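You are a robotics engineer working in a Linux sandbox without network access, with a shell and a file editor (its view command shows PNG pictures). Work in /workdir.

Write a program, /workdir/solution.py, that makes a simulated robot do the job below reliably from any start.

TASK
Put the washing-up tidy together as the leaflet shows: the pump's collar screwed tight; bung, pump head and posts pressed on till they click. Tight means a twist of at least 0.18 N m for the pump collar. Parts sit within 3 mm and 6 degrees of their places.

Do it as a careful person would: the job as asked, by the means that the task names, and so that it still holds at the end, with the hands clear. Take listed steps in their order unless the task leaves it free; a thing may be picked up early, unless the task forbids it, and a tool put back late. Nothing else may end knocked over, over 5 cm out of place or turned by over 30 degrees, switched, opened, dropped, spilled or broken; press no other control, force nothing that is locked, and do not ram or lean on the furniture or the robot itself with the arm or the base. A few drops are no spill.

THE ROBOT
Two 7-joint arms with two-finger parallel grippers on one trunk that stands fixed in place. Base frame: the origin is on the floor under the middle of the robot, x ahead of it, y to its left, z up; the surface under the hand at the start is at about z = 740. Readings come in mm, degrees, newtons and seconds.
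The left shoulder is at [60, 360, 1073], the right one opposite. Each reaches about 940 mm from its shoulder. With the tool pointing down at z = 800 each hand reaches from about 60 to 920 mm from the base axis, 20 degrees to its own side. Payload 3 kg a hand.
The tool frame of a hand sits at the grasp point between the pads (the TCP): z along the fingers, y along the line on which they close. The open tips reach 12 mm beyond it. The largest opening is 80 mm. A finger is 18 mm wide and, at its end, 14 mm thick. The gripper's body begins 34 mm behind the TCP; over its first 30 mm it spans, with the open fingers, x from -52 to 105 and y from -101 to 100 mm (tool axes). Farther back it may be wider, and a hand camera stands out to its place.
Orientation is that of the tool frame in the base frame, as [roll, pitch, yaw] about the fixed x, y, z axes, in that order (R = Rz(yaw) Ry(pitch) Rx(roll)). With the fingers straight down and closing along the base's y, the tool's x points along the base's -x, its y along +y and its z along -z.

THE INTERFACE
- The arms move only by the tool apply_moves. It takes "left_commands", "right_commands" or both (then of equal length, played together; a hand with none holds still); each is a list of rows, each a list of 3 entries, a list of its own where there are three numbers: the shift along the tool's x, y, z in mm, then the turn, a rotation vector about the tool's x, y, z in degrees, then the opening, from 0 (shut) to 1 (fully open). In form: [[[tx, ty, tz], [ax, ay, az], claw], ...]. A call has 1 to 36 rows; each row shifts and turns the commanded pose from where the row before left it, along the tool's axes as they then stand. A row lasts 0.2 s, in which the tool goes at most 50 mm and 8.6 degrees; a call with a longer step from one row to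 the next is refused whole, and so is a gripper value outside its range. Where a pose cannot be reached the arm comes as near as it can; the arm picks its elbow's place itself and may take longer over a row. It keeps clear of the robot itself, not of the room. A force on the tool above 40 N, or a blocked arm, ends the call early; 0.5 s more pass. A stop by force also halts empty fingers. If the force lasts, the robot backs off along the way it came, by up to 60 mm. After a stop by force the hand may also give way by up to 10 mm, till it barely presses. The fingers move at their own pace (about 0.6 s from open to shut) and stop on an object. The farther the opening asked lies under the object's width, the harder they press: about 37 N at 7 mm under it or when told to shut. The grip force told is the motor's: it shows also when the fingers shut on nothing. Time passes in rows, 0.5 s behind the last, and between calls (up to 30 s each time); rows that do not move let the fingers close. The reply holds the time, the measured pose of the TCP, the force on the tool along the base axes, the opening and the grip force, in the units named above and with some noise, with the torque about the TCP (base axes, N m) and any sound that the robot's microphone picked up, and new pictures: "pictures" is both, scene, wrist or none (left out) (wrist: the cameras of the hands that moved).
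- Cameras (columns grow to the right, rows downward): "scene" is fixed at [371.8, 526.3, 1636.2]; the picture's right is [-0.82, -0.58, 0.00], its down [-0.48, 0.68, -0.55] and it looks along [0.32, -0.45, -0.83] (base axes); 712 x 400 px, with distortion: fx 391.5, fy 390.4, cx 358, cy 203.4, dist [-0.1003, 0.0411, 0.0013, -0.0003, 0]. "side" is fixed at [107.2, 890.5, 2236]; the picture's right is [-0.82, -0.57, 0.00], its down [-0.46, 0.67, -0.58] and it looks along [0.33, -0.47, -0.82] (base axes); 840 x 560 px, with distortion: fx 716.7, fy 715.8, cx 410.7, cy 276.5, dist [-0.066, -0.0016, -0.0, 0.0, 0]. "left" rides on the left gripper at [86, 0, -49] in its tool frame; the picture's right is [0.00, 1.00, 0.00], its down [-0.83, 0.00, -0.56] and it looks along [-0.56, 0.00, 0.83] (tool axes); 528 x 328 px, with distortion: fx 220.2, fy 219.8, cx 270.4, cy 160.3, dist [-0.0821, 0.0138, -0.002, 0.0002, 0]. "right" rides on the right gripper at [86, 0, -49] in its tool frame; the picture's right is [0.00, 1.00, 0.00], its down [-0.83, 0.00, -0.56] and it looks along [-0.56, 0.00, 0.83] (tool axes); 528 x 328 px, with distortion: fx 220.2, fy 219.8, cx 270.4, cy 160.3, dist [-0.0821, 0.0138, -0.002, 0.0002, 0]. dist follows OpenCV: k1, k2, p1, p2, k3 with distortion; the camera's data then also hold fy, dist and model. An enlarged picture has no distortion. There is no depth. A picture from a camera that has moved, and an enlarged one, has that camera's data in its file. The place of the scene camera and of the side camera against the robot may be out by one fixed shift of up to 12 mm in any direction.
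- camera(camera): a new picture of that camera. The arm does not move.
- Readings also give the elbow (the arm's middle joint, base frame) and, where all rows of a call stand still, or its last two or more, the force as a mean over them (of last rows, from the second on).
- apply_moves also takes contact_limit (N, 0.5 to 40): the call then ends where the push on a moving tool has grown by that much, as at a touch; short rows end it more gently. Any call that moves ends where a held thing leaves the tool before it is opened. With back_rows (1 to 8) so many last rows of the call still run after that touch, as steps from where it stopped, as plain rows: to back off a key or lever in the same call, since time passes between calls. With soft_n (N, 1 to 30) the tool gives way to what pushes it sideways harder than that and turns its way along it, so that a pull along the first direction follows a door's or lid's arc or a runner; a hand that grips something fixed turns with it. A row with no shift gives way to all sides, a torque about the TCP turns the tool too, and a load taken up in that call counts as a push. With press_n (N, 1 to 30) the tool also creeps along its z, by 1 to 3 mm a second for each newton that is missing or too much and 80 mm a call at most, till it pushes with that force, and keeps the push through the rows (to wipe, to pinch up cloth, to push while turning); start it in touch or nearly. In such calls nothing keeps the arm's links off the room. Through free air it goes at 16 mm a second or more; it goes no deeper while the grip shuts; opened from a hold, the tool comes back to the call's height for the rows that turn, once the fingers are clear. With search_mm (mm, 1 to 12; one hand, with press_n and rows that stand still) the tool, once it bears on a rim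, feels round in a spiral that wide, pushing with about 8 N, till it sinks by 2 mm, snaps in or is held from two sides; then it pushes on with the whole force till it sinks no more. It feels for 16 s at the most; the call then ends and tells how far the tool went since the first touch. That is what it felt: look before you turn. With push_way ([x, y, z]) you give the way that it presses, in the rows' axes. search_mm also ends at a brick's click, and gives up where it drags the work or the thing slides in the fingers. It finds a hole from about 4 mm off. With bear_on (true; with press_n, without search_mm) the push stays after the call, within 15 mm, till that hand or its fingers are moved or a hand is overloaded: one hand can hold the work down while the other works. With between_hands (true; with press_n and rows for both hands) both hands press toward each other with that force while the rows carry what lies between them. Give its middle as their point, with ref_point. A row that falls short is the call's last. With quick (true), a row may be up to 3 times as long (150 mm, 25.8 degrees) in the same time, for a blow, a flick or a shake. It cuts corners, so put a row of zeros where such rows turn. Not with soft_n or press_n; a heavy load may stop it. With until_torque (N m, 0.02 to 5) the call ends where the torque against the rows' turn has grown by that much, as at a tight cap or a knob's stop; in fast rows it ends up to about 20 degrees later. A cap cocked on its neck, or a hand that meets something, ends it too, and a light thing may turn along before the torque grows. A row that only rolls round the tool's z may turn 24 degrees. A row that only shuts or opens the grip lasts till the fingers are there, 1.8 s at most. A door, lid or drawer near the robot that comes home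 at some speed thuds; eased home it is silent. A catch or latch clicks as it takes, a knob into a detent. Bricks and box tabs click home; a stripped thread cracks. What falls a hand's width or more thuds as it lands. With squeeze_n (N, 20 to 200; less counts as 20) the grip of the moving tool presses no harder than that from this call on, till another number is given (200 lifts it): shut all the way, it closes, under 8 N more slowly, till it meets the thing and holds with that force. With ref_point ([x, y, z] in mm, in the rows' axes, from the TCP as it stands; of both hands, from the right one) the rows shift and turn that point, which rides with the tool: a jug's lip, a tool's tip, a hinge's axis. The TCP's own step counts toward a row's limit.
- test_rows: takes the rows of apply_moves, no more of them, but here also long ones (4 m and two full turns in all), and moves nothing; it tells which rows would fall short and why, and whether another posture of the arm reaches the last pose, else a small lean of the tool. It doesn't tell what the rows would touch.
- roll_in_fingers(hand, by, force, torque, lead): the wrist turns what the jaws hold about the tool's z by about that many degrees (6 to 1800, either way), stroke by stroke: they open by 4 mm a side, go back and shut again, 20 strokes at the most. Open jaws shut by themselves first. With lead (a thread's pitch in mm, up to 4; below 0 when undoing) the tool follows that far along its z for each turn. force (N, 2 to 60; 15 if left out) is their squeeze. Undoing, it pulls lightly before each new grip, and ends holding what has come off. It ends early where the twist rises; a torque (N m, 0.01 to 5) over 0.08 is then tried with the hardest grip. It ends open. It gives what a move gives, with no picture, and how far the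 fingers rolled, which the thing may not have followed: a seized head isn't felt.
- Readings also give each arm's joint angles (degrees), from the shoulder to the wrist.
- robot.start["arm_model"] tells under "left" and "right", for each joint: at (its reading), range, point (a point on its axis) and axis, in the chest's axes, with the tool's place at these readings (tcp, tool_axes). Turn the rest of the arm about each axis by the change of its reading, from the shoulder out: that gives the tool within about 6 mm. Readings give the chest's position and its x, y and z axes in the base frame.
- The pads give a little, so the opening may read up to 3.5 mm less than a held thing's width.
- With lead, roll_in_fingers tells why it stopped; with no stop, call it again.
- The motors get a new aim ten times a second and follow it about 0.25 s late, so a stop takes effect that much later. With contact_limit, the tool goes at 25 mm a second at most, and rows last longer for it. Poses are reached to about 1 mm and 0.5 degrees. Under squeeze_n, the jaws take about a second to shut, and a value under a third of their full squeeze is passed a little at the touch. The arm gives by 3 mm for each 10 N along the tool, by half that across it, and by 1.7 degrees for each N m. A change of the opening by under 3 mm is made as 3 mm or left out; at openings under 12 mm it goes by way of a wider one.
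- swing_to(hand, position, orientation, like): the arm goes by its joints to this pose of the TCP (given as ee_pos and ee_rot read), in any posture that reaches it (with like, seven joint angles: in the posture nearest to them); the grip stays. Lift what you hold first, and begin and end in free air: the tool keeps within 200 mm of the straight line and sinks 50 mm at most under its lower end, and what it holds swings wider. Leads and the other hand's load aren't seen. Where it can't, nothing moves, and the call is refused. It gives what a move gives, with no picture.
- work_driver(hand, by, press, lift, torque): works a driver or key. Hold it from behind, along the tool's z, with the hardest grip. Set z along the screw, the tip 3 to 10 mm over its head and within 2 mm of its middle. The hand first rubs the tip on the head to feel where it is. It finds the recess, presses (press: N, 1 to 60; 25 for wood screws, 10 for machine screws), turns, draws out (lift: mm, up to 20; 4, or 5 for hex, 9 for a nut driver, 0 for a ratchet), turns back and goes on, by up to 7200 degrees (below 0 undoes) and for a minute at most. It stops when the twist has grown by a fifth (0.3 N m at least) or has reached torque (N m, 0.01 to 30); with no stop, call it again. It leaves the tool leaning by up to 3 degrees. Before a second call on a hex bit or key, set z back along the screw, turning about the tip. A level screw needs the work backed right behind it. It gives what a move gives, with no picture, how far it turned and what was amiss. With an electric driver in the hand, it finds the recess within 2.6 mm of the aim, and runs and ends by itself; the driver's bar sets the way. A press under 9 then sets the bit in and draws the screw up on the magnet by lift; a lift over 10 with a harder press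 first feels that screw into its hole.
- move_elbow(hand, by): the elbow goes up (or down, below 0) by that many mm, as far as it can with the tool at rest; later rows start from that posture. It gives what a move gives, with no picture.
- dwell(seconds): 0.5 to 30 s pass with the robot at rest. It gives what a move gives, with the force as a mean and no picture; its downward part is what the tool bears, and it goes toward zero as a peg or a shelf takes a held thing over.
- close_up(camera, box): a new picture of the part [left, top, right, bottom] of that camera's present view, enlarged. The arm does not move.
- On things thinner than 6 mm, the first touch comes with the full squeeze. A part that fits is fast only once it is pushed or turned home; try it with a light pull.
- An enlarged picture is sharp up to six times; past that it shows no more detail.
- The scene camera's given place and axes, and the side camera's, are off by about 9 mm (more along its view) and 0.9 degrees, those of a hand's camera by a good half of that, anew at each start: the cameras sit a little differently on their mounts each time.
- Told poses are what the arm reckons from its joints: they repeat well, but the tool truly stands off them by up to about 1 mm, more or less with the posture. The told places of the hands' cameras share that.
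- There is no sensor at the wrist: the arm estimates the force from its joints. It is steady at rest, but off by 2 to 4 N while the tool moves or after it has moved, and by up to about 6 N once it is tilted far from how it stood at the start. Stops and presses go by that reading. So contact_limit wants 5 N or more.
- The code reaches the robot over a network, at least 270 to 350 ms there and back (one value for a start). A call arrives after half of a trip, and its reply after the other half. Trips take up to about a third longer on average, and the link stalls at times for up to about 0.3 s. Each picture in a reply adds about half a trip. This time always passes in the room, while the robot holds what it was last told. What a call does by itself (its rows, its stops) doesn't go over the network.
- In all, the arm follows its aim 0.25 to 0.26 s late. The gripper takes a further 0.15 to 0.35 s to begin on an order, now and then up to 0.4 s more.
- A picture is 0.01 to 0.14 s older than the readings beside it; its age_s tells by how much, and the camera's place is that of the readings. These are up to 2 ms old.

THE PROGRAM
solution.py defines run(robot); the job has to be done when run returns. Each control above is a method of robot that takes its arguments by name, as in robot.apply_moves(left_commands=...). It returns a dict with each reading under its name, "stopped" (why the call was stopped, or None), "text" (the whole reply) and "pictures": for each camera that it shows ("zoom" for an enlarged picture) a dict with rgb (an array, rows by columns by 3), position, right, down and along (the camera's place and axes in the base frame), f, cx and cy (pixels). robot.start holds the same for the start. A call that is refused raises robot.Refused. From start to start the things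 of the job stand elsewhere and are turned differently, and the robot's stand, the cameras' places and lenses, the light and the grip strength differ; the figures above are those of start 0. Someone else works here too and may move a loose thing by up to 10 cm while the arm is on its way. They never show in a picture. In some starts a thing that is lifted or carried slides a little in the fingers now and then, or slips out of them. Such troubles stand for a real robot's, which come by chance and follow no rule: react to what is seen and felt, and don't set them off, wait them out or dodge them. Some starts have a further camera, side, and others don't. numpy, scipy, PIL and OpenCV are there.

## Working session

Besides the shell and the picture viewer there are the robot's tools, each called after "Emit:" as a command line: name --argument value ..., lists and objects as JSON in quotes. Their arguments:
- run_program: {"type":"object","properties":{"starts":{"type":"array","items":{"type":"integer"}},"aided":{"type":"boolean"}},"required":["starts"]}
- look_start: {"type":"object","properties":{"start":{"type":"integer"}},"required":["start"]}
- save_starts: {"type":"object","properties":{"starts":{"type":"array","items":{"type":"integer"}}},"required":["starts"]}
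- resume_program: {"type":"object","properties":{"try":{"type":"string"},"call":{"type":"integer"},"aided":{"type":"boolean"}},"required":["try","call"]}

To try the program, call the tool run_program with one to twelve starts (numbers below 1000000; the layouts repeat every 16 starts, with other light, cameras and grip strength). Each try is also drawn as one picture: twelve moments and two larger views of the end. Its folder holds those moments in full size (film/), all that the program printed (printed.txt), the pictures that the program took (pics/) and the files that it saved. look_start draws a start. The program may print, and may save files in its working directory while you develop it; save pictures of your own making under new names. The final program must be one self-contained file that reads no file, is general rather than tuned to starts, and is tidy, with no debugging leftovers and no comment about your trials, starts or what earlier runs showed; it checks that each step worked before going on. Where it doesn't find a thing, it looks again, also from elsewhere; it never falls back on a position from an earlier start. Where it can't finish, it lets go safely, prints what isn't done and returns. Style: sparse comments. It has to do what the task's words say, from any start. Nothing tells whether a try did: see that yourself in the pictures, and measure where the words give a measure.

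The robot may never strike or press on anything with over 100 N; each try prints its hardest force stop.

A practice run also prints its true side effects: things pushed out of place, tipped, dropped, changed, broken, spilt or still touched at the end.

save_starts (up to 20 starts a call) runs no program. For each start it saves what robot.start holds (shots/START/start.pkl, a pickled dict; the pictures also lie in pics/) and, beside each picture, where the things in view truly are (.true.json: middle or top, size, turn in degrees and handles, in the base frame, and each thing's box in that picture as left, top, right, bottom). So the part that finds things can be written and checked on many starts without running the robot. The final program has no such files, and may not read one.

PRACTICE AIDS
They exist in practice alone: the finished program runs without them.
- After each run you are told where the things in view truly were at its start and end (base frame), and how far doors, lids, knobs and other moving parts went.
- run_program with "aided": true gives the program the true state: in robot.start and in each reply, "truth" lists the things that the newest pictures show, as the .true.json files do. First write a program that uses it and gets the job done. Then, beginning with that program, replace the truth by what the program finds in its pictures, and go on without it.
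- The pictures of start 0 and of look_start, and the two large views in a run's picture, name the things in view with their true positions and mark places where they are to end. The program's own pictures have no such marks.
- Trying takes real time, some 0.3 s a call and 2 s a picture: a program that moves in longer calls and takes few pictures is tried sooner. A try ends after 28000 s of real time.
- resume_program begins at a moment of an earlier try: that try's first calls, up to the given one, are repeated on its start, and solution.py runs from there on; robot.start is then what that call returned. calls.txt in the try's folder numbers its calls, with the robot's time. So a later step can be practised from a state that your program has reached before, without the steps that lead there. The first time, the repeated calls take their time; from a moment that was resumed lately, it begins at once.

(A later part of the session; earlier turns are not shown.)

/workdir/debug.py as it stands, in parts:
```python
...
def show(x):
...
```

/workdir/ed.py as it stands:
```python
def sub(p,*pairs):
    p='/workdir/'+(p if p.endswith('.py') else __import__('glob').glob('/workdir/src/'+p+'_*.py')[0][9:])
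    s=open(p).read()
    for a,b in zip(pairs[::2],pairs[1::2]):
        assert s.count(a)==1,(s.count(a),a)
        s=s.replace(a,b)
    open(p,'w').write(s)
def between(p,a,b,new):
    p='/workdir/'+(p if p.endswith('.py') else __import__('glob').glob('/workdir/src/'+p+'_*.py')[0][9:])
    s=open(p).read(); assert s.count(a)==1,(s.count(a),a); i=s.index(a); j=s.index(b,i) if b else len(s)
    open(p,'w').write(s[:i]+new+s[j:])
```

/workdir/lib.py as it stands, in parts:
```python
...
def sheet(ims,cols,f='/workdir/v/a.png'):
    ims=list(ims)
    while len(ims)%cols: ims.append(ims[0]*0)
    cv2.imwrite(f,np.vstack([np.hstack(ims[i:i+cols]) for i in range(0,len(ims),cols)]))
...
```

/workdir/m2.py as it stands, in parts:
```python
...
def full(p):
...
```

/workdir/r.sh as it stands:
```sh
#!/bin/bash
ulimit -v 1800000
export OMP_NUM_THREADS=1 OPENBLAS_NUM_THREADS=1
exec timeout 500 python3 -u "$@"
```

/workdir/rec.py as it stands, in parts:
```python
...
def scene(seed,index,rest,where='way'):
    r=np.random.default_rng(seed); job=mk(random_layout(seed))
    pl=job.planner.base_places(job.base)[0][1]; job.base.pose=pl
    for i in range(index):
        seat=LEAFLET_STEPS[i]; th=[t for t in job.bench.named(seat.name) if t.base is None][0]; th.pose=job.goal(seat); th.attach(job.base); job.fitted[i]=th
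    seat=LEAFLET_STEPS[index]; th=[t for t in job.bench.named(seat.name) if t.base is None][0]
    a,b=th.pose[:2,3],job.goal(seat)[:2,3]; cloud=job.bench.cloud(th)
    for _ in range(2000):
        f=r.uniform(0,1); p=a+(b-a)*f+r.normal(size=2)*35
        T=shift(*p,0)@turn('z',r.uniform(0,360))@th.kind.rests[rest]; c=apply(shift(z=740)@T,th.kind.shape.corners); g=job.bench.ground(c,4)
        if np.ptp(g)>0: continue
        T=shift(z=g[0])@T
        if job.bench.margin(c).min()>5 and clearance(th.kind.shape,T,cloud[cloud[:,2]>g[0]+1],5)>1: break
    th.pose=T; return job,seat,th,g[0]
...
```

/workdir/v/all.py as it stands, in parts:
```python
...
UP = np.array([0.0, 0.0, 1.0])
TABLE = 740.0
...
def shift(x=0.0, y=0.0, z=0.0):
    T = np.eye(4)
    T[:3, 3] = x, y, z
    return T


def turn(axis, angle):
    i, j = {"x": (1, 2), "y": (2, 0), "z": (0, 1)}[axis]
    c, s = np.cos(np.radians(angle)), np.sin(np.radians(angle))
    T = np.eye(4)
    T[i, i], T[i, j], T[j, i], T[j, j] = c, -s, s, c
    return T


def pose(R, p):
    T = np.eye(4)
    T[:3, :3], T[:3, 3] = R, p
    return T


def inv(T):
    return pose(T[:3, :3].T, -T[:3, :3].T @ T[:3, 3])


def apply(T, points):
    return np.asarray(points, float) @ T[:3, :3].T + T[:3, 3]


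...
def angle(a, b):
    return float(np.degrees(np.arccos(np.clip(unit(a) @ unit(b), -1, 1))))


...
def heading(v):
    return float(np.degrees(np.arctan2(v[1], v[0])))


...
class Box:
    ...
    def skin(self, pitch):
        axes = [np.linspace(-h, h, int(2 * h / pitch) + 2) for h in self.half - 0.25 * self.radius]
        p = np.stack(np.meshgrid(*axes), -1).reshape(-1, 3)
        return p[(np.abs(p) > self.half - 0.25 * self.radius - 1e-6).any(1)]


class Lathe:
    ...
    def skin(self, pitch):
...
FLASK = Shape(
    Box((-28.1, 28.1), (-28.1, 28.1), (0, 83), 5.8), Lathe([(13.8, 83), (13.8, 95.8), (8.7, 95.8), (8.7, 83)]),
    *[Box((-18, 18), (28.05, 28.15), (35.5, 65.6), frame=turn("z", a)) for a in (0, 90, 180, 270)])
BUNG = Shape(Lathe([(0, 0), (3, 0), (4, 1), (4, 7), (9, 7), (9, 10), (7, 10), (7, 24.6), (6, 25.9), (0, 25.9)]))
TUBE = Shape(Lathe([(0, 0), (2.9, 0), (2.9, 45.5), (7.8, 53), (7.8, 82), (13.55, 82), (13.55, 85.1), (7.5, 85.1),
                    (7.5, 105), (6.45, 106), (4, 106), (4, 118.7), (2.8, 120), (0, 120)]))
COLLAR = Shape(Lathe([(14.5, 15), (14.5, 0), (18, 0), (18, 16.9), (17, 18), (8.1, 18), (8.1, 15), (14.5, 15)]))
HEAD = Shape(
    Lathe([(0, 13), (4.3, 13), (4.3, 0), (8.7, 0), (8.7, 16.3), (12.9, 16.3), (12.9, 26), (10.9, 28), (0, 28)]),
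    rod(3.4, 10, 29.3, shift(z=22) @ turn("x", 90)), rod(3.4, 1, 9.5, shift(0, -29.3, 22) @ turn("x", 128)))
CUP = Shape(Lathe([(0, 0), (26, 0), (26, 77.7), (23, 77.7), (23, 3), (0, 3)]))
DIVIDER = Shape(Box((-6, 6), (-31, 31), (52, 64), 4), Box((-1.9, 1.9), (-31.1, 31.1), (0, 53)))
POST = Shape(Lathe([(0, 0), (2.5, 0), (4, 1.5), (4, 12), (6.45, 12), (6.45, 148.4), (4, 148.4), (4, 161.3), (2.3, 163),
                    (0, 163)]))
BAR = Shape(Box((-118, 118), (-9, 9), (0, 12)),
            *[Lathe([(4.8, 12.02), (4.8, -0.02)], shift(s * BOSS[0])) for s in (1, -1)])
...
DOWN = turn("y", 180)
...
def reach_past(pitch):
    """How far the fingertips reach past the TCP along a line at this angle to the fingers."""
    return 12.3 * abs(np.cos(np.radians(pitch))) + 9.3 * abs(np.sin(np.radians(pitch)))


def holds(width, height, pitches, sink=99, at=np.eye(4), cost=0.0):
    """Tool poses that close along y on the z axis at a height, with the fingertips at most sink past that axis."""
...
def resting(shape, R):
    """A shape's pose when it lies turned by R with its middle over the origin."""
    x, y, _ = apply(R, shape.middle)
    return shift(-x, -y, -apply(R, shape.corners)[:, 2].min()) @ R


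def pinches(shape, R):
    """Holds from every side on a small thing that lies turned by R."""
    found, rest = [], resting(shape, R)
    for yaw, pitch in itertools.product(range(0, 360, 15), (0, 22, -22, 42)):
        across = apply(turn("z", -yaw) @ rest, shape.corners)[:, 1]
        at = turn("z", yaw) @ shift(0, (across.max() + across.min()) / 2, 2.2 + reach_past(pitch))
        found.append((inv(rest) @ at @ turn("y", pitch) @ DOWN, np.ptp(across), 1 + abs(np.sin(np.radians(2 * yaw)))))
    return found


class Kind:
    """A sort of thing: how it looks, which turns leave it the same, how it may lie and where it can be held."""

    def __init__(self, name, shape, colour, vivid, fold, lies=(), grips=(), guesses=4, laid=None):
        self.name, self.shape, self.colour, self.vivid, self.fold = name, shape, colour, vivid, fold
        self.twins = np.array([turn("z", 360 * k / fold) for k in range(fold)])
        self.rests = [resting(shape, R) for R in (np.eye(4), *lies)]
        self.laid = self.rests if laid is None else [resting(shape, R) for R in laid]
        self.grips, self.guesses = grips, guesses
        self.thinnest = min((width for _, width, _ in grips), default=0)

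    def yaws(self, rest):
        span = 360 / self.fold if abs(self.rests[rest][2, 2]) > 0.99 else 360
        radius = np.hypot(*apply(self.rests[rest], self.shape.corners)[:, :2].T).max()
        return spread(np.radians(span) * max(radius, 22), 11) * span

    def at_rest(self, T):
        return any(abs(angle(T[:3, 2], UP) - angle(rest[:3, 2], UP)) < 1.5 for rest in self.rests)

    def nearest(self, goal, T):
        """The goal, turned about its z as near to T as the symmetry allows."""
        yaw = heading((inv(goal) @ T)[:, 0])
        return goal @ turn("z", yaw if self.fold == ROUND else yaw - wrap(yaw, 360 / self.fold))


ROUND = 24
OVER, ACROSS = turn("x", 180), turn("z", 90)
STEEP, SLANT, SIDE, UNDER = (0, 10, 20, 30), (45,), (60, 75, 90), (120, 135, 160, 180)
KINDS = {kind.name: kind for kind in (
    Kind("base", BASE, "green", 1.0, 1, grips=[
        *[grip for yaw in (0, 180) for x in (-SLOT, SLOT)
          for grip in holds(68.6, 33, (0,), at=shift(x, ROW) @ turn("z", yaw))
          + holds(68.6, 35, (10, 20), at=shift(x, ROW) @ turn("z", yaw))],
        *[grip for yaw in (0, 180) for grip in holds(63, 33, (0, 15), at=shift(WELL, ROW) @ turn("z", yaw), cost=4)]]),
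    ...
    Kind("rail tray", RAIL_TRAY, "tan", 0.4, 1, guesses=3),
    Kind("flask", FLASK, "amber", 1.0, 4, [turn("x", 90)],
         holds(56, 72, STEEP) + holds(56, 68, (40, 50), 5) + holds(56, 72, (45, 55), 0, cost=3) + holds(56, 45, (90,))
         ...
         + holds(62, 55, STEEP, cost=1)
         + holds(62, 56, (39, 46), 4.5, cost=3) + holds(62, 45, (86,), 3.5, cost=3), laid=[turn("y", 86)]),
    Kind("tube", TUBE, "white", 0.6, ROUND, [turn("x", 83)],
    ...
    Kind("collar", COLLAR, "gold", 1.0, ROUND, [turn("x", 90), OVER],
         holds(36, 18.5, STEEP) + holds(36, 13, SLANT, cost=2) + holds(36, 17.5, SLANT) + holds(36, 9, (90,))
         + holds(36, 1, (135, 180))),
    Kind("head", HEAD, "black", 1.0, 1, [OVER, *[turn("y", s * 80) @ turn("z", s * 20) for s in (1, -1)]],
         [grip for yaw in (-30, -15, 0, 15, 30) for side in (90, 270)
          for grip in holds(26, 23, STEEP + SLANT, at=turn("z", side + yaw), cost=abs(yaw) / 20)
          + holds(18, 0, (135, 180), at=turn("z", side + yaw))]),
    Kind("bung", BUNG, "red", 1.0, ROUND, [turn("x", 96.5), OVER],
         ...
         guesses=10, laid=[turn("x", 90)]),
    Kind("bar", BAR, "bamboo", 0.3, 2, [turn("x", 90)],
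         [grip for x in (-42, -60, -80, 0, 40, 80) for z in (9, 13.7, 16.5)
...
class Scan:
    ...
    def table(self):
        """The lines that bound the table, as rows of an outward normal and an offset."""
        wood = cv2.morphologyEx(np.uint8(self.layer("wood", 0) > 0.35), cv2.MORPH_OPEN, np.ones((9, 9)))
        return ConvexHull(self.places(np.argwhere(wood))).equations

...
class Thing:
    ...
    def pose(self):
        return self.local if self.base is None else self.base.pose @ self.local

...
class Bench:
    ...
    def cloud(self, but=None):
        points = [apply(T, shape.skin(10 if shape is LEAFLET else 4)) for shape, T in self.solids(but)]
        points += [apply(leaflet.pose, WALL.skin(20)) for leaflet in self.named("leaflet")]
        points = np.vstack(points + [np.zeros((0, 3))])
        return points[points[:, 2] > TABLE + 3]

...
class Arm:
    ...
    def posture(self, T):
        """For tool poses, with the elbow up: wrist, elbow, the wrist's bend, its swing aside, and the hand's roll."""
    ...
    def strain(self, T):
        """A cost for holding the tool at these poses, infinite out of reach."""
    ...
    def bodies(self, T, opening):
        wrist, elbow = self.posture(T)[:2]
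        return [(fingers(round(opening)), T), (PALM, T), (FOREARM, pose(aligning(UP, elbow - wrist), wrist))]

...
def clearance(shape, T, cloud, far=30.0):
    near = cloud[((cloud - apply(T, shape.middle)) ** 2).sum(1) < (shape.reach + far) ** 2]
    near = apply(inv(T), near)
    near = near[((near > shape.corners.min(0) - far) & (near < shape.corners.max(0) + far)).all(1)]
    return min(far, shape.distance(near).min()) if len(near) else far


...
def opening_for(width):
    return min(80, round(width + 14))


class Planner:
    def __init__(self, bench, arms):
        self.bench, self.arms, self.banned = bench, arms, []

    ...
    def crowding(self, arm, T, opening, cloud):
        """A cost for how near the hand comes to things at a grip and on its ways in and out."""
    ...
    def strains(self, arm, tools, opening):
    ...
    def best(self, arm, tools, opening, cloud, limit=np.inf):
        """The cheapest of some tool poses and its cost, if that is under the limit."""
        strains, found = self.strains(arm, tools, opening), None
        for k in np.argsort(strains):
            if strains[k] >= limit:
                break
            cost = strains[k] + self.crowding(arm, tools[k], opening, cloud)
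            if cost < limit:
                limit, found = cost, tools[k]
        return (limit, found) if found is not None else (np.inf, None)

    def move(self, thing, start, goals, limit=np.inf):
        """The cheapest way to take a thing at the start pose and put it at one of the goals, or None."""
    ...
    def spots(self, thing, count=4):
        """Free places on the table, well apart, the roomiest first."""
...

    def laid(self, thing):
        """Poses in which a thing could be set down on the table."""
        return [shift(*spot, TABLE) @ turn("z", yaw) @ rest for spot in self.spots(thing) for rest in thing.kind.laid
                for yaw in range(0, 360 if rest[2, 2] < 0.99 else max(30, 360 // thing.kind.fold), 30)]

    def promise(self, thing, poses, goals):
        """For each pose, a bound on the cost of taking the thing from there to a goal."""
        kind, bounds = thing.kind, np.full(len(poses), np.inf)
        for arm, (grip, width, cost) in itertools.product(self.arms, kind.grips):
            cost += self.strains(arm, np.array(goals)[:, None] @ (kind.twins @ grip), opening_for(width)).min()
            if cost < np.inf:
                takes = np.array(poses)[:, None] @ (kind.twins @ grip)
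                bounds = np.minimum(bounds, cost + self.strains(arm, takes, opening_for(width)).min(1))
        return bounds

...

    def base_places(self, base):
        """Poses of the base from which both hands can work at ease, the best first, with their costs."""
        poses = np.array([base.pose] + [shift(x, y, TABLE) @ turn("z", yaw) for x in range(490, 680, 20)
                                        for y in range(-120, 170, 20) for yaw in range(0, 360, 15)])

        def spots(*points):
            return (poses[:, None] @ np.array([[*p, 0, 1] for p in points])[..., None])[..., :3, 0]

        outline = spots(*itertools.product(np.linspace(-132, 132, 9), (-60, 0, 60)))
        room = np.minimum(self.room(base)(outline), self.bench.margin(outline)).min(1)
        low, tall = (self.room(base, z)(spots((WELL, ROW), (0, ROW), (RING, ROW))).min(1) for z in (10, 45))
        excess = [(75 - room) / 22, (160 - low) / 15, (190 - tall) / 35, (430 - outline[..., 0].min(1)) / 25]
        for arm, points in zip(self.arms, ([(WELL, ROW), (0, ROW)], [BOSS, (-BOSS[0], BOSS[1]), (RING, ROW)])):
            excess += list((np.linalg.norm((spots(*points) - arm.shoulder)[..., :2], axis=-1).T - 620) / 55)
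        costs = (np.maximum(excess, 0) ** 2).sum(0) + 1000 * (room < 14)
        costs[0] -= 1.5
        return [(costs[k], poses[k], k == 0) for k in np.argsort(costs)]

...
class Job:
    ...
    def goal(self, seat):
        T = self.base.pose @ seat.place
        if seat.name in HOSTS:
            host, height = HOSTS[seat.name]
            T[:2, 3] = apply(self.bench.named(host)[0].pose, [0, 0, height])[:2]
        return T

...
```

```bash
cd /workdir; cat > t.py <<'EOF'
from ed import *
sub('b','''holds(36, 9, (90,))
         + holds(36, 1, (135, 180))),''','''holds(36, 9, (90,))
         + holds(36, 1, (131, 180)), laid=[np.eye(4), turn("x", 90), turn("x", 106)]),''',
'''          for grip in holds(26, 23, STEEP + SLANT, at=turn("z", side + yaw), cost=abs(yaw) / 20)
          + holds(18, 0, (135, 180), at=turn("z", side + yaw))]),''',
'''          for grip in holds(26, 23, STEEP + SLANT, at=turn("z", side + yaw), cost=abs(yaw) / 20)]
         + [grip for yaw in (-20, 0, 20) for grip in holds(17.4, 3, (50, 60, 80, 128, 180), 7.5, turn("z", yaw), 2)
            + holds(17.4, 3, (50, 60, 80, 128, 180), 7.5, turn("z", 180 + yaw), 2)],
         laid=[np.eye(4), *ASIDE, turn("y", 104), turn("y", -104)]),''',
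'''[OVER, *[turn("y", s * 80) @ turn("z", s * 20) for s in (1, -1)]],''','''[OVER, *ASIDE],''',
'''STEEP, SLANT, SIDE, UNDER = (0, 10, 20, 30), (45,), (60, 75, 90), (120, 135, 160, 180)''',
'''ASIDE = [turn("y", s * 80) @ turn("z", s * 20) for s in (1, -1)]
STEEP, SLANT, UNDER = (0, 10, 20, 30), (45,), (120, 135, 160, 180)''')
sub('f',"self.bench, self.arms, self.banned = bench, arms, []","self.bench, self.arms, self.banned, self.known = bench, arms, [], {}",
'''        strains, found = self.strains(arm, tools, opening), None
''','''        strains, found = self.strains(arm, tools, opening), None
        known = self.known.setdefault((arm, opening, cloud.sum()), {})
''','''            cost = strains[k] + self.crowding(arm, tools[k], opening, cloud)
''','''            key = tools[k].round(2).tobytes()
            if key not in known:
                known[key] = self.crowding(arm, tools[k], opening, cloud)
            cost = strains[k] + known[key]
''')
between('f','    def promise(','    def base_places(','''    def promise(self, thing, poses, ends, cloud):
        """For each pose, a bound on the cost of moving the thing between there and one of the ends."""
        kind, bounds = thing.kind, np.full(len(poses), np.inf)
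        for arm, (grip, width, cost) in itertools.product(self.arms, kind.grips):
            tools, opening = kind.twins @ grip, opening_for(width)
            at_ends = (np.array(ends)[:, None] @ tools).reshape(-1, 4, 4)
            if self.strains(arm, at_ends, opening).min() < np.inf:
                costs = cost + self.strains(arm, np.array(poses)[:, None] @ tools, opening).min(1)
                gain = np.subtract(bounds, costs, where=costs < np.inf, out=np.zeros(len(poses))).max()
                bounds = np.minimum(bounds, costs + self.best(arm, at_ends, opening, cloud, gain)[0])
        return bounds

    def fitting(self, thing, goals):
        """The next move toward a goal, and whether it ends there; otherwise it sets the thing down to be taken anew."""
        direct, poses = self.move(thing, thing.pose, goals), self.laid(thing)
        if (direct and direct.cost < 16) or not poses:
            return direct, True
        limit, found = direct.cost - 4 if direct else np.inf, None
        rest = self.bench.cloud(thing)
        firsts = self.promise(thing, poses, [thing.pose], np.vstack([rest, apply(thing.pose, thing.kind.shape.skin(4))]))
        bounds = firsts / 2 + self.promise(thing, poses, goals, rest)
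        for tried, k in enumerate(np.argsort(bounds)[:60]):
            if bounds[k] >= limit or (found and tried > 8):
                break
            second = self.move(thing, poses[k], goals, limit)
            first = second and self.move(thing, thing.pose, [poses[k]], 2 * (limit - second.cost))
            if first:
                limit, found = first.cost / 2 + second.cost, first
        for gain in (0.4, -0.3):
            nearer = [T for T, cost in zip(poses, firsts) if T[2, 2] > thing.pose[2, 2] + gain and cost < np.inf]
            if nearer and not (found or direct):
                found = self.move(thing, thing.pose, nearer)
        return (found, False) if found else (direct, True)

''')
EOF
./r.sh t.py; (./r.sh rec.py divider,cup,collar 'range(6)'  > o1 2>&1 &) ; ./r.sh rec.py head 'range(4)' '[1,2,3]' > o2 2>&1; sleep 45; cat o1 o2
```

```text
divider 0 13s 0[0] l6(p20 t20d) | 1[0] r11(p39 t39u) | 2[0] r20(p30 t30d) | 3[5] r8(p20 t20d) | 4[0] r9(p20 t20d) | 5[5] r11(p20 t20d)
divider 1 12s 0[0] r7(p86 t0d)v86 l19(p39 t47u) | 1[0] r3(p86 t0d)v86 r3(p86 t0d)v86 r3(p86 t0d)v86 r3(p86 t0d)v86 r3(p86 t0d)v86 r3(p86 t0d)v86 FAIL | 2[0] T FAIL | 3[0] l3(p86 t0d)v86 l3(p86 t0d)v86 l3(p86 t0d)v86 l3(p86 t0d)v86 l3(p86 t0d)v86 l3(p86 t0d)v86 FAIL | 4[0] r4(p86 t0d)v86 r21(p39 t47u) | 5[0] r6(p86 t0d)v86 l3(p86 t0d)v86 l3(p86 t0d)v86 l3(p86 t0d)v86 l3(p86 t0d)v86 l3(p86 t0d)v86 FAIL
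cup 0 4s 0[0] l0(p0 t0d) | 1[0] r1(p0 t0d) | 2[0] l1(p0 t0d) | 3[5] r0(p0 t0d) | 4[0] l1(p0 t0d) | 5[5] r0(p0 t0d)
cup 1 16s 0[0] T FAIL | 1[0] l7(p90 t15d)v90 l15(p45 t45u) | 2[0] r20(p45 t45u)v0 l1(p0 t0d) | 3[0] r16(p45 t45u)v0 l0(p0 t0d) | 4[0] l3(p90 t0d)v90 l14(p45 t45u)v0 l1(p0 t0d) | 5[5] r8(p90 t0d)v90 r15(p45 t45u)v0 r1(p10 t10u)
cup 2 32s 0[0] l14(p135 t45d)v90 l15(p45 t45u) | 1[0] r13(p135 t45d)v90 l19(p45 t45u)v0 l1(p10 t10u) | 2[0] r12(p135 t45d)v90 l15(p45 t45u) | 3[5] l15(p135 t45d)v90 l14(p45 t45u)v0 l0(p0 t0d) | 4[0] r12(p135 t45d)v90 l14(p45 t45u)v0 l1(p0 t0d) | 5[5] r18(p120 t60u)v90 r15(p45 t45u)v0 r1(p10 t10u)
collar 0 14s 0[0] l1(p0 t0d) | 1[0] l1(p0 t0d) | 2[0] l1(p0 t0d) | 3[0] l1(p0 t0d) | 4[0] l3(p20 t20d) | 5[5] l1(p10 t10u)
collar 1 26s 0[0] T FAIL | 1[0] l2(p90 t0d)v90 l9(p45 t45u) | 2[0] l0(p90 t0d)v90 l9(p45 t45u) | 3[0] l10(p45 t45u) | 4[0] l12(p131 t41u)v90 l9(p45 t45u) | 5[5] l6(p90 t0d)v90 l9(p45 t45u)
head 1 34s 0[0] l11(p128 t52u)v104 l5(p80 t24u)v104 l10(p128 t30u)v80 l4(p80 t0d)v80 l2(p80 t0d)v80 l2(p80 t0d)v80 FAIL | 1[0] l23(p128 t52u)v104 l13(p128 t30u)v80 l6(p80 t0d)v80 l6(p80 t0d)v80 l6(p80 t0d)v80 l6(p80 t0d)v80 FAIL | 2[0] l25(p128 t52u)v104 l11(p128 t30u)v80 l6(p80 t0d)v80 l2(p80 t0u)v80 l2(p80 t0u)v80 l2(p80 t0u)v80 FAIL | 3[5] l16(p128 t52u)v104 l18(p128 t30u)v80 l4(p80 t0d)v80 l2(p80 t0d)v80 l2(p80 t0d)v80 l2(p80 t0d)v80 FAIL
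head 2 36s 0[0] l2(p80 t0d)v80 l2(p80 t0d)v80 l2(p80 t0d)v80 l2(p80 t0u)v80 l2(p80 t0u)v80 l2(p80 t0u)v80 FAIL | 1[0] l4(p80 t0d)v80 l6(p80 t0d)v80 l6(p80 t0d)v80 l6(p80 t0d)v80 l6(p80 t0d)v80 l6(p80 t0d)v80 FAIL | 2[0] l4(p60 t20u)v80 l2(p80 t0d)v80 l2(p80 t0u)v80 l2(p80 t0u)v80 l2(p80 t0u)v80 l2(p80 t0u)v80 FAIL | 3[5] l3(p80 t0d)v80 l2(p80 t0d)v80 l2(p80 t0d)v80 l2(p80 t0d)v80 l2(p80 t0d)v80 l2(p80 t0d)v80 FAIL
head 3 36s 0[0] l2(p80 t0d)v80 l2(p80 t0d)v80 l2(p80 t0d)v80 l2(p80 t0d)v80 l2(p80 t0d)v80 l2(p80 t0d)v80 FAIL | 1[0] l4(p60 t20u)v80 l4(p60 t20u)v80 l4(p60 t20u)v80 l4(p60 t20u)v80 l4(p60 t20u)v80 l4(p60 t20u)v80 FAIL | 2[0] l2(p80 t0d)v80 l2(p80 t0d)v80 l2(p80 t0d)v80 l2(p80 t0d)v80 l2(p80 t0d)v80 l2(p80 t0d)v80 FAIL | 3[5] l4(p80 t0d)v80 l2(p80 t0d)v80 l2(p80 t0d)v80 l2(p80 t0u)v80 l2(p80 t0u)v80 l2(p80 t0u)v80 FAIL
```

```bash
cd /workdir; cat > t.py <<'EOF'
from rec import *
job,seat,th,g=scene(1,5,1); P=job.planner
poses=P.laid(th); b=P.promise(th,poses,[job.goal(seat)],job.bench.cloud(th)); print(P.spots(th), np.sort(b)[:12])
k=np.argmin(b); print(show(poses[k]))
gr=[g for g in th.kind.grips if g[2]==3 and g[1]==62 and angle(g[0][:3,2],-UP)<40]
why(job,th,[poses[k]],gr,job.bench.cloud(th))
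job,seat,th,g=scene(1,4,2); P=job.planner
gr=[g for g in th.kind.grips if g[1]==17.4 and 55<angle(g[0][:3,2],-UP)<65]
job.arms=job.arms[:1]
why(job,th,[job.goal(seat)],gr,job.bench.cloud(th))
print()
why(job,th,[T for T in P.laid(th) if 0<T[2,2]<.5],gr,job.bench.cloud(th))
EOF
timeout 200 ./r.sh t.py
```

```text
[array([465., 330.]), array([ 450., -195.]), array([735., -90.]), array([ 450., -330.])] [inf inf inf inf inf inf inf inf inf inf inf inf]
<433.7 330.0 741.9 t86.0 y0.0>
left pitch 39 <488.8 330.0 756.2 t47.0 y-0.0> strain 7.9/inf low f 1.1 p -35.1 w 222 clear [ 30.   -12.01  30.  ] crowd inf
left pitch 39 <488.8 330.0 756.2 t47.0 y180.0> strain 4.6/4.6 low f 1.1 p 6.1 w 222 clear [30.   18.65 30.  ] crowd 0.0

left pitch 60 <747.5 -97.4 759.1 t42.3 y100.7> strain 5.6/inf low f -11.1 p -23.7 w 162 clear [ 30.     7.16 -40.87] crowd inf
left pitch 60 <467.0 327.2 760.9 t20.0 y-180.0> strain 0.8/0.8 low f 6.2 p 42.3 w 246 clear [30. 30. 30.] crowd 0.0
left pitch 60 <462.9 309.9 760.9 t20.0 y60.0> strain 2.0/2.0 low f 6.2 p 26.1 w 242 clear [30. 30. 30.] crowd 0.0
left pitch 60 <480.1 329.5 759.1 t42.3 y40.7> strain 3.7/inf low f -11.1 p -23.7 w 229 clear [30.   23.49 30.  ] crowd 0.0
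left pitch 60 <749.7 -96.4 760.5 t27.3 y109.6> strain 3.2/inf low f -3.5 p 11.1 w 169 clear [ 30.    10.36 -38.23] crowd inf
left pitch 60 <473.6 329.7 760.5 t27.3 y160.4> strain 1.5/inf low f -3.5 p 11.1 w 241 clear [30. 30. 30.] crowd 0.0
left pitch 60 <470.5 302.1 760.5 t27.3 y100.4> strain 1.5/inf low f -3.5 p 11.1 w 242 clear [30.   12.76 30.  ] crowd 0.8
left pitch 60 <470.5 327.9 760.5 t27.3 y79.6> strain 1.5/inf low f -3.5 p 11.1 w 243 clear [30.   17.18 30.  ] crowd 0.0
left pitch 60 <484.1 297.7 760.9 t20.0 y60.0> strain 1.8/1.8 low f 6.2 p 26.1 w 242 clear [30.   24.62 30.  ] crowd 0.0
left pitch 60 <467.4 322.2 759.1 t42.3 y-160.7> strain 4.4/inf low f -11.1 p -23.7 w 229 clear [ 30.   -14.83  30.  ] crowd inf
left pitch 60 <467.5 307.6 759.1 t42.3 y79.3> strain 3.7/inf low f -11.1 p -23.7 w 231 clear [30.   -3.31 30.  ] crowd inf
left pitch 60 <462.9 320.1 760.9 t20.0 y120.0> strain 0.8/0.8 low f 6.2 p 42.3 w 243 clear [30. 30. 30.] crowd 0.0
```

View /workdir/v/fail_divider1_1.png

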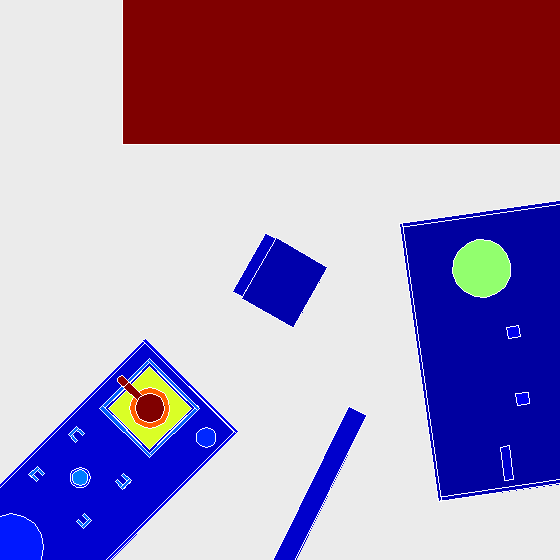

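```bash
cd /workdir; cat > t.py <<'EOF'
from rec import *
def tell(job,th,T0,gr):
  for arm in job.arms:
    for g,w,c in gr:
      for tw in th.kind.twins:
        T=T0@tw@g; wr,el,bend,swing,roll=arm.posture(T); op=opening_for(w)
        print(arm.name,show(T),'cam up' if T[2,0]>0 else 'cam dn','from %.0f'%heading(-T[:3,2]),'str %.0f bend %.0f swing %.0f roll %.0f'%(np.linalg.norm(wr-arm.shoulder),bend,swing,roll),'%.1f'%arm.strain(T),np.round([clearance(*b,job.bench.cloud(th)) for b in arm.bodies(T,op)]),'%.1f'%job.planner.crowding(arm,T,op,job.bench.cloud(th)))
job,seat,th,g=scene(1,5,1); print(show(job.base.pose))
tell(job,th,job.goal(seat),[g for g in th.kind.grips if g[2]==3 and g[1]==62 and angle(g[0][:3,2],-UP)<40])
job,seat,th,g=scene(1,4,2); print(show(job.base.pose))
tell(job,th,job.goal(seat),[g for g in th.kind.grips if g[1]==17.4 and 45<angle(g[0][:3,2],-UP)<65 and abs(g[0][0,1])<.1])
EOF
timeout 200 ./r.sh t.py
```

```text
<550.0 80.0 740.0 t0.0 y135.0>
left <568.8 78.2 809.0 t39.0 y-45.0> cam up from 135 str 431 bend -30 swing 33 roll -172 inf [18. 15. 30.] 0.3
left <583.6 63.4 809.0 t39.0 y135.0> cam up from -45 str 661 bend 91 swing 8 roll -10 3.1 [ 17. -23.  30.] inf
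left <583.6 63.4 809.0 t39.0 y-45.0> cam dn from -45 str 661 bend 91 swing 8 roll -190 7.7 [ 17. -23.  30.] inf
left <568.8 78.2 809.0 t39.0 y135.0> cam dn from 135 str 431 bend -30 swing 33 roll 8 inf [18. 11. 30.] 1.4
right <568.8 78.2 809.0 t39.0 y-45.0> cam up from 135 str 605 bend 56 swing 49 roll -53 3.2 [18. 15. 30.] 0.3
right <583.6 63.4 809.0 t39.0 y135.0> cam up from -45 str 626 bend 64 swing 43 roll 50 3.6 [ 17. -23.  24.] inf
right <583.6 63.4 809.0 t39.0 y-45.0> cam dn from -45 str 626 bend 64 swing 43 roll -130 3.3 [ 17. -23.  24.] inf
right <568.8 78.2 809.0 t39.0 y135.0> cam dn from 135 str 605 bend 56 swing 49 roll 127 inf [18. 11. 30.] 1.4
<550.0 80.0 740.0 t0.0 y135.0>
left <615.2 31.8 876.0 t60.0 y-45.0> cam up from 135 str 468 bend -48 swing 27 roll -173 inf [-1. 30. 30.] inf
left <615.1 31.8 876.0 t50.0 y-45.0> cam up from 135 str 467 bend -34 swing 33 roll -167 inf [-1. 30. 30.] inf
left <626.3 20.7 876.0 t50.0 y-45.0> cam dn from -45 str 757 bend 127 swing 10 roll -193 inf [-1. 30. 30.] inf
left <626.2 20.7 876.0 t60.0 y-45.0> cam dn from -45 str 789 bend 135 swing 13 roll -194 inf [-1. 30. 30.] inf
left <626.2 20.7 876.0 t60.0 y135.0> cam up from -45 str 789 bend 135 swing 13 roll -14 inf [-1. 30. 30.] inf
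left <626.3 20.7 876.0 t50.0 y135.0> cam up from -45 str 757 bend 127 swing 10 roll -13 inf [-1. 30. 30.] inf
left <615.1 31.8 876.0 t50.0 y135.0> cam dn from 135 str 467 bend -34 swing 33 roll 13 inf [-1. 30. 30.] inf
left <615.2 31.8 876.0 t60.0 y135.0> cam dn from 135 str 468 bend -48 swing 27 roll 7 inf [-1. 24. 30.] inf
right <615.2 31.8 876.0 t60.0 y-45.0> cam up from 135 str 607 bend 71 swing 66 roll -48 8.8 [-1. 30. 30.] inf
right <615.1 31.8 876.0 t50.0 y-45.0> cam up from 135 str 600 bend 64 swing 59 roll -53 5.7 [-1. 30. 30.] inf
right <626.3 20.7 876.0 t50.0 y-45.0> cam dn from -45 str 654 bend 82 swing 46 roll -131 5.4 [-1. 30. 30.] inf
right <626.2 20.7 876.0 t60.0 y-45.0> cam dn from -45 str 668 bend 90 swing 52 roll -132 8.0 [-1. 30. 30.] inf
right <626.2 20.7 876.0 t60.0 y135.0> cam up from -45 str 668 bend 90 swing 52 roll 48 8.2 [-1. 30. 30.] inf
right <626.3 20.7 876.0 t50.0 y135.0> cam up from -45 str 654 bend 82 swing 46 roll 49 5.6 [-1. 30. 30.] inf
right <615.1 31.8 876.0 t50.0 y135.0> cam dn from 135 str 600 bend 64 swing 59 roll 127 inf [-1. 30. 30.] inf
right <615.2 31.8 876.0 t60.0 y135.0> cam dn from 135 str 607 bend 71 swing 66 roll 132 inf [-1. 24. 30.] inf
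```

```bash
cd /workdir; cat > t.py <<'EOF'
from ed import *
sub('b',"holds(62, 56, (39, 46), 4.5, cost=3)","holds(62, 56, (39, 58), 4.5, cost=3)")
sub('rec.py',"th.pose=job.goal(seat); th.attach","th.pose=shift(z=-9*(seat.name=='collar'))@job.goal(seat); th.attach")
EOF
./r.sh t.py; (./r.sh rec.py divider,post 'range(10)' [1] > o1 2>&1 &) ; ./r.sh rec.py head 'range(6)' '[1,2]' > o2 2>&1; sleep 5; cat o1 o2
```

```text
divider 1 13s 0[0] r14(p58 t28d) | 1[0] r14(p58 t28d) | 2[0] T FAIL | 3[0] l3(p86 t0d)v86 l3(p86 t0d)v86 l3(p86 t0d)v86 l3(p86 t0d)v86 l3(p86 t0d)v86 l3(p86 t0d)v86 FAIL | 4[0] r6(p86 t0d)v86 r19(p58 t28d) | 5[0] r9(p86 t0d)v86 r16(p58 t28d) | 6[0] r8(p58 t28u)v86 r12(p58 t28d) | 7[0] r9(p86 t0d)v86 l20(p39 t47u) | 8[0] r16(p86 t0d)v86 r24(p58 t28d) | 9[5] bar:r3(p10 t10u)v0 cup:r1(p10 t10d)v0 T FAIL
post 1 9s 0[0] r0(p90 t0d)v90 r10(p45 t45u) | 1[0] r13(p45 t45u) | 2[0] r2(p90 t0d)v90 r9(p45 t45u) | 3[5] l7(p90 t0d)v90 l15(p45 t45u) | 4[0] bar:r3(p10 t10u)v0 T FAIL | 5[0] bar:l4(p10 t10u)v0 T FAIL | 6[5] bar:r3(p10 t10u)v0 T FAIL | 7[5] r5(p90 t0d)v90 r9(p45 t45u) | 8[0] r6(p90 t0d)v90 r16(p45 t45u) | 9[0] r5(p90 t0d)v90 r11(p45 t45u)
head 1 24s 0[0] l11(p128 t52u)v104 l18(p50 t54u) | 1[0] l27(p128 t52u)v104 r14(p50 t54u) | 2[0] l25(p128 t52u)v104 l12(p128 t30u)v80 r16(p60 t20d) | 3[5] l16(p128 t52u)v104 l18(p128 t30u)v80 l4(p80 t0d)v80 l2(p80 t0d)v80 l2(p80 t0d)v80 l2(p80 t0d)v80 FAIL | 4[0] T FAIL | 5[5] T FAIL
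head 2 21s 0[0] l14(p60 t20d) | 1[0] l4(p80 t0d)v80 r10(p50 t30u) | 2[0] l4(p60 t20u)v80 r16(p50 t30u) | 3[5] l3(p80 t0d)v80 l2(p80 t0d)v80 l2(p80 t0d)v80 l2(p80 t0d)v80 l2(p80 t0d)v80 l2(p80 t0d)v80 FAIL | 4[0] T FAIL | 5[5] l2(p80 t0d)v80 r17(p50 t30u)
```

```bash
cd /workdir; cat > t.py <<'EOF'
from lib import *
ims=[cv2.imread(f'v/fail_{n}.png') for n in 'divider1_2 divider1_9 post1_4 post1_5 post1_6 head1_4 head1_5 head2_4'.split()]
sheet([cv2.resize(i,None,fx=.65,fy=.65,interpolation=cv2.INTER_AREA) for i in ims],4)
EOF
./r.sh t.py; cat topmap.py
```

```text
from pl import *
def topmap(job,centre,span=500,px=560,extra=()):
    im=np.full((px,px,3),235,np.uint8); s=px/span
    def uv(p): return np.int32(np.c_[px/2-(p[:,1]-centre[1])*s,px/2-(p[:,0]-centre[0])*s])
    hs=[(apply(T,h),t) for t in job.bench.things for T in [t.pose] for h in t.kind.shape.hulls]
    for h,t in sorted(hs,key=lambda a:a[0][:,2].max()):
        z=h[:,2].max()-TABLE; c=cv2.applyColorMap(np.uint8([[min(255,z*1.6)]]),cv2.COLORMAP_JET)[0,0].tolist()
        cv2.fillConvexPoly(im,cv2.convexHull(uv(h)),c); cv2.polylines(im,[cv2.convexHull(uv(h))],True,(255,255,255),1)
    for sh,T in extra:
        for h in sh.hulls: cv2.polylines(im,[cv2.convexHull(uv(apply(T,h)))],True,(0,0,0),1)
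    return im
if __name__=='__main__':
    ims=[]
    for run in sys.argv[1:]:
        job=job_at(run,need='bung'); b=job.bench.named('bung')[0]
        T=min([b.pose@t@g for g,w,c in b.kind.grips for t in b.kind.twins],key=lambda T:T[2,2])
        ims.append(topmap(job,b.middle,extra=[(PALM,T),(fingers(28),T)]))
    sheet(ims,2)
```

View /workdir/v/a.png

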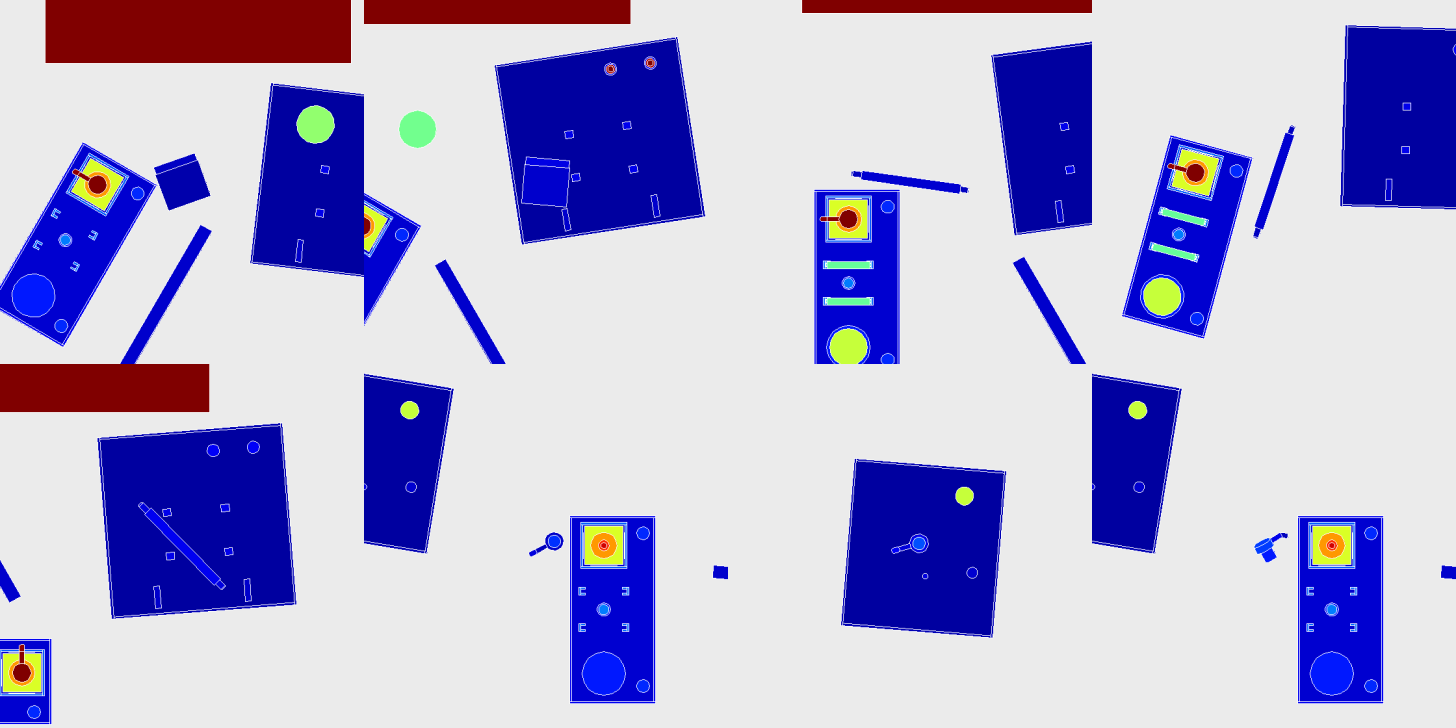

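```bash
cd /workdir; cat > t.py <<'EOF'
from ed import *
between('f','    def fitting(','    def base_places(','''    def fitting(self, thing, goals):
        """The next move toward a goal, and whether it ends there; otherwise it sets the thing down to be taken anew."""
        direct, kind, rest = self.move(thing, thing.pose, goals), thing.kind, self.bench.cloud(thing)
        poses = self.laid(thing)
        poses += [T for T in self.laid(thing, kind.tipped) if T[2, 2] > thing.pose[2, 2] + 0.3]
        if (direct and direct.cost < 16) or not poses:
            return direct, True
        limit, found = direct.cost - 4 if direct else np.inf, None
        firsts = self.promise(thing, poses, [thing.pose], np.vstack([rest, apply(thing.pose, kind.shape.skin(4))]))
        for _ in range(3):
            seconds = self.promise(thing, poses, goals, rest)
            for tried, k in enumerate(np.argsort(firsts / 2 + seconds)[:60]):
                if firsts[k] / 2 + seconds[k] >= limit or (found and tried > 8):
                    break
                second = self.move(thing, poses[k], goals, limit)
                first = second and self.move(thing, thing.pose, [poses[k]], 2 * (limit - second.cost))
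                if first:
                    limit, found = first.cost / 2 + second.cost, first
            goals = [T for T, cost in zip(poses, seconds) if cost < np.inf]
            if found or direct or not goals or firsts.min() == np.inf:
                break
        return (found, False) if found else (direct, True)

''')
sub('f','''    def laid(self, thing):
        """Poses in which a thing could be set down on the table."""
        return [shift(*spot, TABLE) @ turn("z", yaw) @ rest for spot in self.spots(thing) for rest in thing.kind.laid
                for yaw in range(0, 360 if rest[2, 2] < 0.99 else max(30, 360 // thing.kind.fold), 30)]
''','''    def laid(self, thing, rests=None):
        """Poses in which a thing could be set down on the table."""
        return [shift(*spot, TABLE) @ turn("z", yaw) @ rest for spot in self.spots(thing)
                for rest in (thing.kind.laid if rests is None else rests)
                for yaw in range(0, 360 if abs(rest[2, 2]) < 0.99 else max(30, 360 // thing.kind.fold), 30)]
''')
sub('b','''    """A sort of thing: how it looks, which turns leave it the same, how it may lie and where it can be held."""

    def __init__(self, name, shape, colour, vivid, fold, lies=(), grips=(), guesses=4, laid=None):
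''','''    """A sort of thing: how it looks, which turns leave it the same, how it may lie and where it can be held.

    One that stands can be set down upright; one that is let go tipped falls onto its side."""

    def __init__(self, name, shape, colour, vivid, fold, lies=(), grips=(), guesses=4, stands=True, tipped=()):
''','''        self.laid = self.rests if laid is None else [resting(shape, R) for R in laid]
''','''        self.laid, self.tipped = self.rests[0 if stands else 1:], [resting(shape, R) for R in tipped]
''',
'''def pinches(shape, R):''','''def pinches(shape, R, yaws=range(0, 360, 15), tips=2.2, cost=1):''',
"itertools.product(range(0, 360, 15), (0, 22, -22, 42))","itertools.product(yaws, (0, 22, -22, 42))",
"2.2 + reach_past(pitch))","tips + reach_past(pitch))",
'''        found.append((inv(rest) @ at @ turn("y", pitch) @ DOWN, np.ptp(across), 1 + abs(np.sin(np.radians(2 * yaw)))))''',
'''        askew = abs(np.sin(np.radians(2 * yaw)))
        found.append((inv(rest) @ at @ turn("y", pitch) @ DOWN, np.ptp(across), cost + askew))''')
between('b','    Kind("flask"','    Kind("bar"','''    Kind("flask", FLASK, "amber", 1.0, 4, [ON_SIDE],
         holds(56, 72, STEEP) + holds(56, 68, (40, 50), 5) + holds(56, 72, (45, 55), 0, cost=3)
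         + holds(56, 45, LYING, cost=1) + holds(56, 20, LYING, cost=4) + holds(56, 70, LYING, cost=4)
         + [grip for yaw in range(0, 90, 10) for pitch in (25, 40, 50, 60)
            for grip in holds(27.6, 85.5 + reach_past(pitch), (pitch,), at=turn("z", yaw), cost=3)]),
    Kind("cup", CUP, "white", 0.6, ROUND, [ON_SIDE, OVER],
         holds(52, 62, STEEP + SLANT + (60,)) + holds(52, 13, (120, 135, 160, 180))
         + [grip for z in (15, 39, 63) for grip in holds(52, z, LYING, cost=abs(z - 39) / 10)]),
    Kind("divider", DIVIDER, "white", 0.6, 2, [turn("y", 86)],
         [grip for y in (0, -18, 18) for grip in holds(11.5, 59, STEEP + SLANT, at=shift(y=y) @ ACROSS, cost=abs(y) / 9)]
         + holds(62, 55, STEEP, cost=1) + holds(62, 56, (39, 58), 4.5, cost=3)
         + holds(62, 52, (66, 86, 106), 4.2, cost=3) + pinches(DIVIDER, turn("y", 86), (90, 270), 1.1, 8), stands=False),
    Kind("tube", TUBE, "white", 0.6, ROUND, [turn("x", 83)],
         holds(14.6, 100, (0, 10)) + holds(14.6, 102, (20, 30)) + holds(14.6, 102, (36, 45, 56, 83), 12)
         + holds(15.6, 66, (63, 83, 103), 9) + holds(5.8, 30, (83,), 5, cost=5), stands=False),
    Kind("collar", COLLAR, "gold", 1.0, ROUND, [ON_SIDE, OVER],
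         holds(36, 18.5, STEEP) + holds(36, 13, SLANT + (60,), cost=2) + holds(36, 17.5, SLANT) + holds(36, 9, LYING)
         + holds(36, 1, (131, 160, 180)) + pinches(COLLAR, ON_SIDE, (0, 180), 9), tipped=[turn("x", 106)]),
    Kind("head", HEAD, "black", 1.0, 1, [OVER, *ASIDE],
         [grip for yaw in (-30, -15, 0, 15, 30) for side in (90, 270)
          for grip in holds(26, 23, STEEP + SLANT, at=turn("z", side + yaw), cost=abs(yaw) / 20)]
         + [grip for yaw in (-20, 0, 20, 160, 180, 200) for grip in holds(17.4, 3, (50, 60, 80, 128), 7.5, turn("z", yaw), 2)]
         + [grip for yaw in range(0, 360, 30) for grip in holds(17.4, 3, (180,), at=turn("z", yaw), cost=2)]
         + [grip for R in ASIDE for grip in pinches(HEAD, R, (90, 270), cost=5)],
         tipped=[turn("y", 104), turn("y", -104)]),
    Kind("bung", BUNG, "red", 1.0, ROUND, [turn("x", 96.5), OVER],
         holds(14, 24, (0, 10)) + holds(14, 26, (20, 30)) + holds(14, 24.5, (48,), 5.5)
         + holds(18, 5, (135, 180), 7, cost=3) + pinches(BUNG, turn("x", 96.5)),
         guesses=6, stands=False, tipped=[turn("x", 118)]),
    Kind("post", POST, "steel", 0.2, ROUND, [ON_SIDE],
         holds(13, 139, STEEP) + holds(13, 135, SLANT + (62,), 5)
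         + [grip for z in range(32, 140, 25) for grip in holds(13, z, LYING, 5, cost=abs(z - 82) / 8)],
         guesses=10, stands=False),
''')
sub('b','''Kind("bar", BAR, "bamboo", 0.3, 2, [turn("x", 90)],''','''Kind("bar", BAR, "bamboo", 0.3, 2, [ON_SIDE],''',
'''OVER, ACROSS = turn("x", 180), turn("z", 90)''','''ON_SIDE, OVER, ACROSS = turn("x", 90), turn("x", 180), turn("z", 90)''',
"STEEP, SLANT, UNDER = (0, 10, 20, 30), (45,), (120, 135, 160, 180)","STEEP, SLANT, LYING = (0, 10, 20, 30), (45,), (70, 90, 110)")
sub('rec.py',"if __name__","""def widths(name):
    k=KINDS[name]; print(name,sorted({round(w,1) for g,w,c in k.grips}))
if __name__""")
EOF
./r.sh t.py; (./r.sh rec.py divider,post,collar 'range(10)' [1] > o1 2>&1 &) ; ./r.sh rec.py head 'range(6)' '[1,2]' > o2 2>&1;  ./r.sh rec.py collar,bung 'range(6)' '[2]' >> o2 2>&1; sleep 5; cat o1 o2
```

```text
divider 1 25s 0[0] r14(p58 t28d) | 1[0] r14(p58 t28d) | 2[0] r11(p86 t0d)v86 r25(p58 t28d) | 3[0] T FAIL | 4[0] r6(p86 t0d)v86 r19(p58 t28d) | 5[0] r8(p66 t20u)v86 r16(p58 t28d) | 6[0] r5(p66 t20d)v86 r12(p58 t28d) | 7[0] r11(p106 t20d)v86 l19(p39 t47u) | 8[0] l12(p106 t20u)v86 r24(p58 t28d) | 9[5] bar:r3(p10 t10u)v0 cup:r1(p10 t10d)v0 r11(p86 t0d)v86 r16(p58 t28d)
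post 1 25s 0[0] r13(p62 t28u) | 1[0] r11(p62 t28u) | 2[0] r2(p90 t0d)v90 r9(p45 t45u) | 3[5] l4(p70 t20u)v90 l13(p45 t45u) | 4[0] r6(p90 t0d)v90 r9(p45 t45u) | 5[0] r7(p110 t20u)v90 r9(p45 t45u) | 6[5] r5(p90 t0d)v90 l10(p62 t28d) | 7[5] r5(p90 t0d)v90 r9(p45 t45u) | 8[0] r6(p90 t0d)v90 r14(p62 t28u) | 9[0] r1(p90 t0d)v90 r10(p62 t28u)
collar 1 44s 0[0] l2(p90 t0d)v90 l9(p45 t45u) | 1[0] l12(p60 t30u) | 2[0] l15(p60 t30u) | 3[0] l10(p45 t45u) | 4[0] l6(p110 t20d)v90 l10(p45 t45u) | 5[5] l6(p90 t0d)v90 l9(p45 t45u) | 6[0] l9(p45 t45u) | 7[0] l1(p90 t3d)v90 l9(p45 t45u) | 8[5] l3(p90 t0d)v90 l9(p45 t45u) | 9[0] l0(p90 t0d)v90 r9(p45 t45u)
head 1 63s 0[0] l11(p128 t52u)v104 l18(p50 t54u) | 1[0] l27(p128 t52u)v104 r14(p50 t54u) | 2[0] l26(p128 t52u)v104 l11(p128 t30u)v80 r16(p60 t20d) | 3[5] l4(p180 t0u)v180 l11(p128 t52u)v104 l12(p128 t30u)v80 l17(p50 t30d) | 4[0] T FAIL | 5[5] l3(p180 t0d)v180 l12(p128 t52u)v104 l9(p128 t30u)v80 r17(p50 t30u)
head 2 28s 0[0] l14(p60 t20d) | 1[0] l4(p80 t0d)v80 r10(p50 t30u) | 2[0] l4(p60 t20u)v80 r16(p50 t30u) | 3[5] T FAIL | 4[0] l12(p81 t22d)v80 l21(p50 t30d) | 5[5] l2(p80 t0d)v80 r17(p50 t30u)
collar 2 39s 0[0] l11(p131 t49u)v106 l15(p60 t46u) | 1[0] r24(p131 t49u)v106 r15(p60 t46u) | 2[0] l0(p180 t0d)v180 l11(p131 t49u)v106 l14(p60 t46u) | 3[0] l12(p131 t49u)v106 l16(p60 t46u) | 4[0] l7(p131 t49u)v106 l16(p60 t46u) | 5[5] l2(p180 t0d)v180 l7(p131 t49u)v106 l16(p60 t46u)
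bung 2 79s 0[0] l8(p135 t45u)v118 l2(p97 t21u)v96 r10(p48 t48u) | 1[0] l11(p135 t45u)v118 l3(p112 t7d)v96 l9(p48 t48u) | 2[0] l8(p135 t45u)v118 l2(p97 t21u)v96 l8(p48 t48u) | 3[0] l8(p135 t45u)v118 l2(p97 t21u)v97 l10(p48 t48u) | 4[0] l8(p135 t45u)v118 r2(p118 t0u)v97 l9(p48 t48u) | 5[5] l3(p180 t0u)v180 l8(p135 t45u)v118 l3(p96 t22u)v96 l9(p48 t48u)
```

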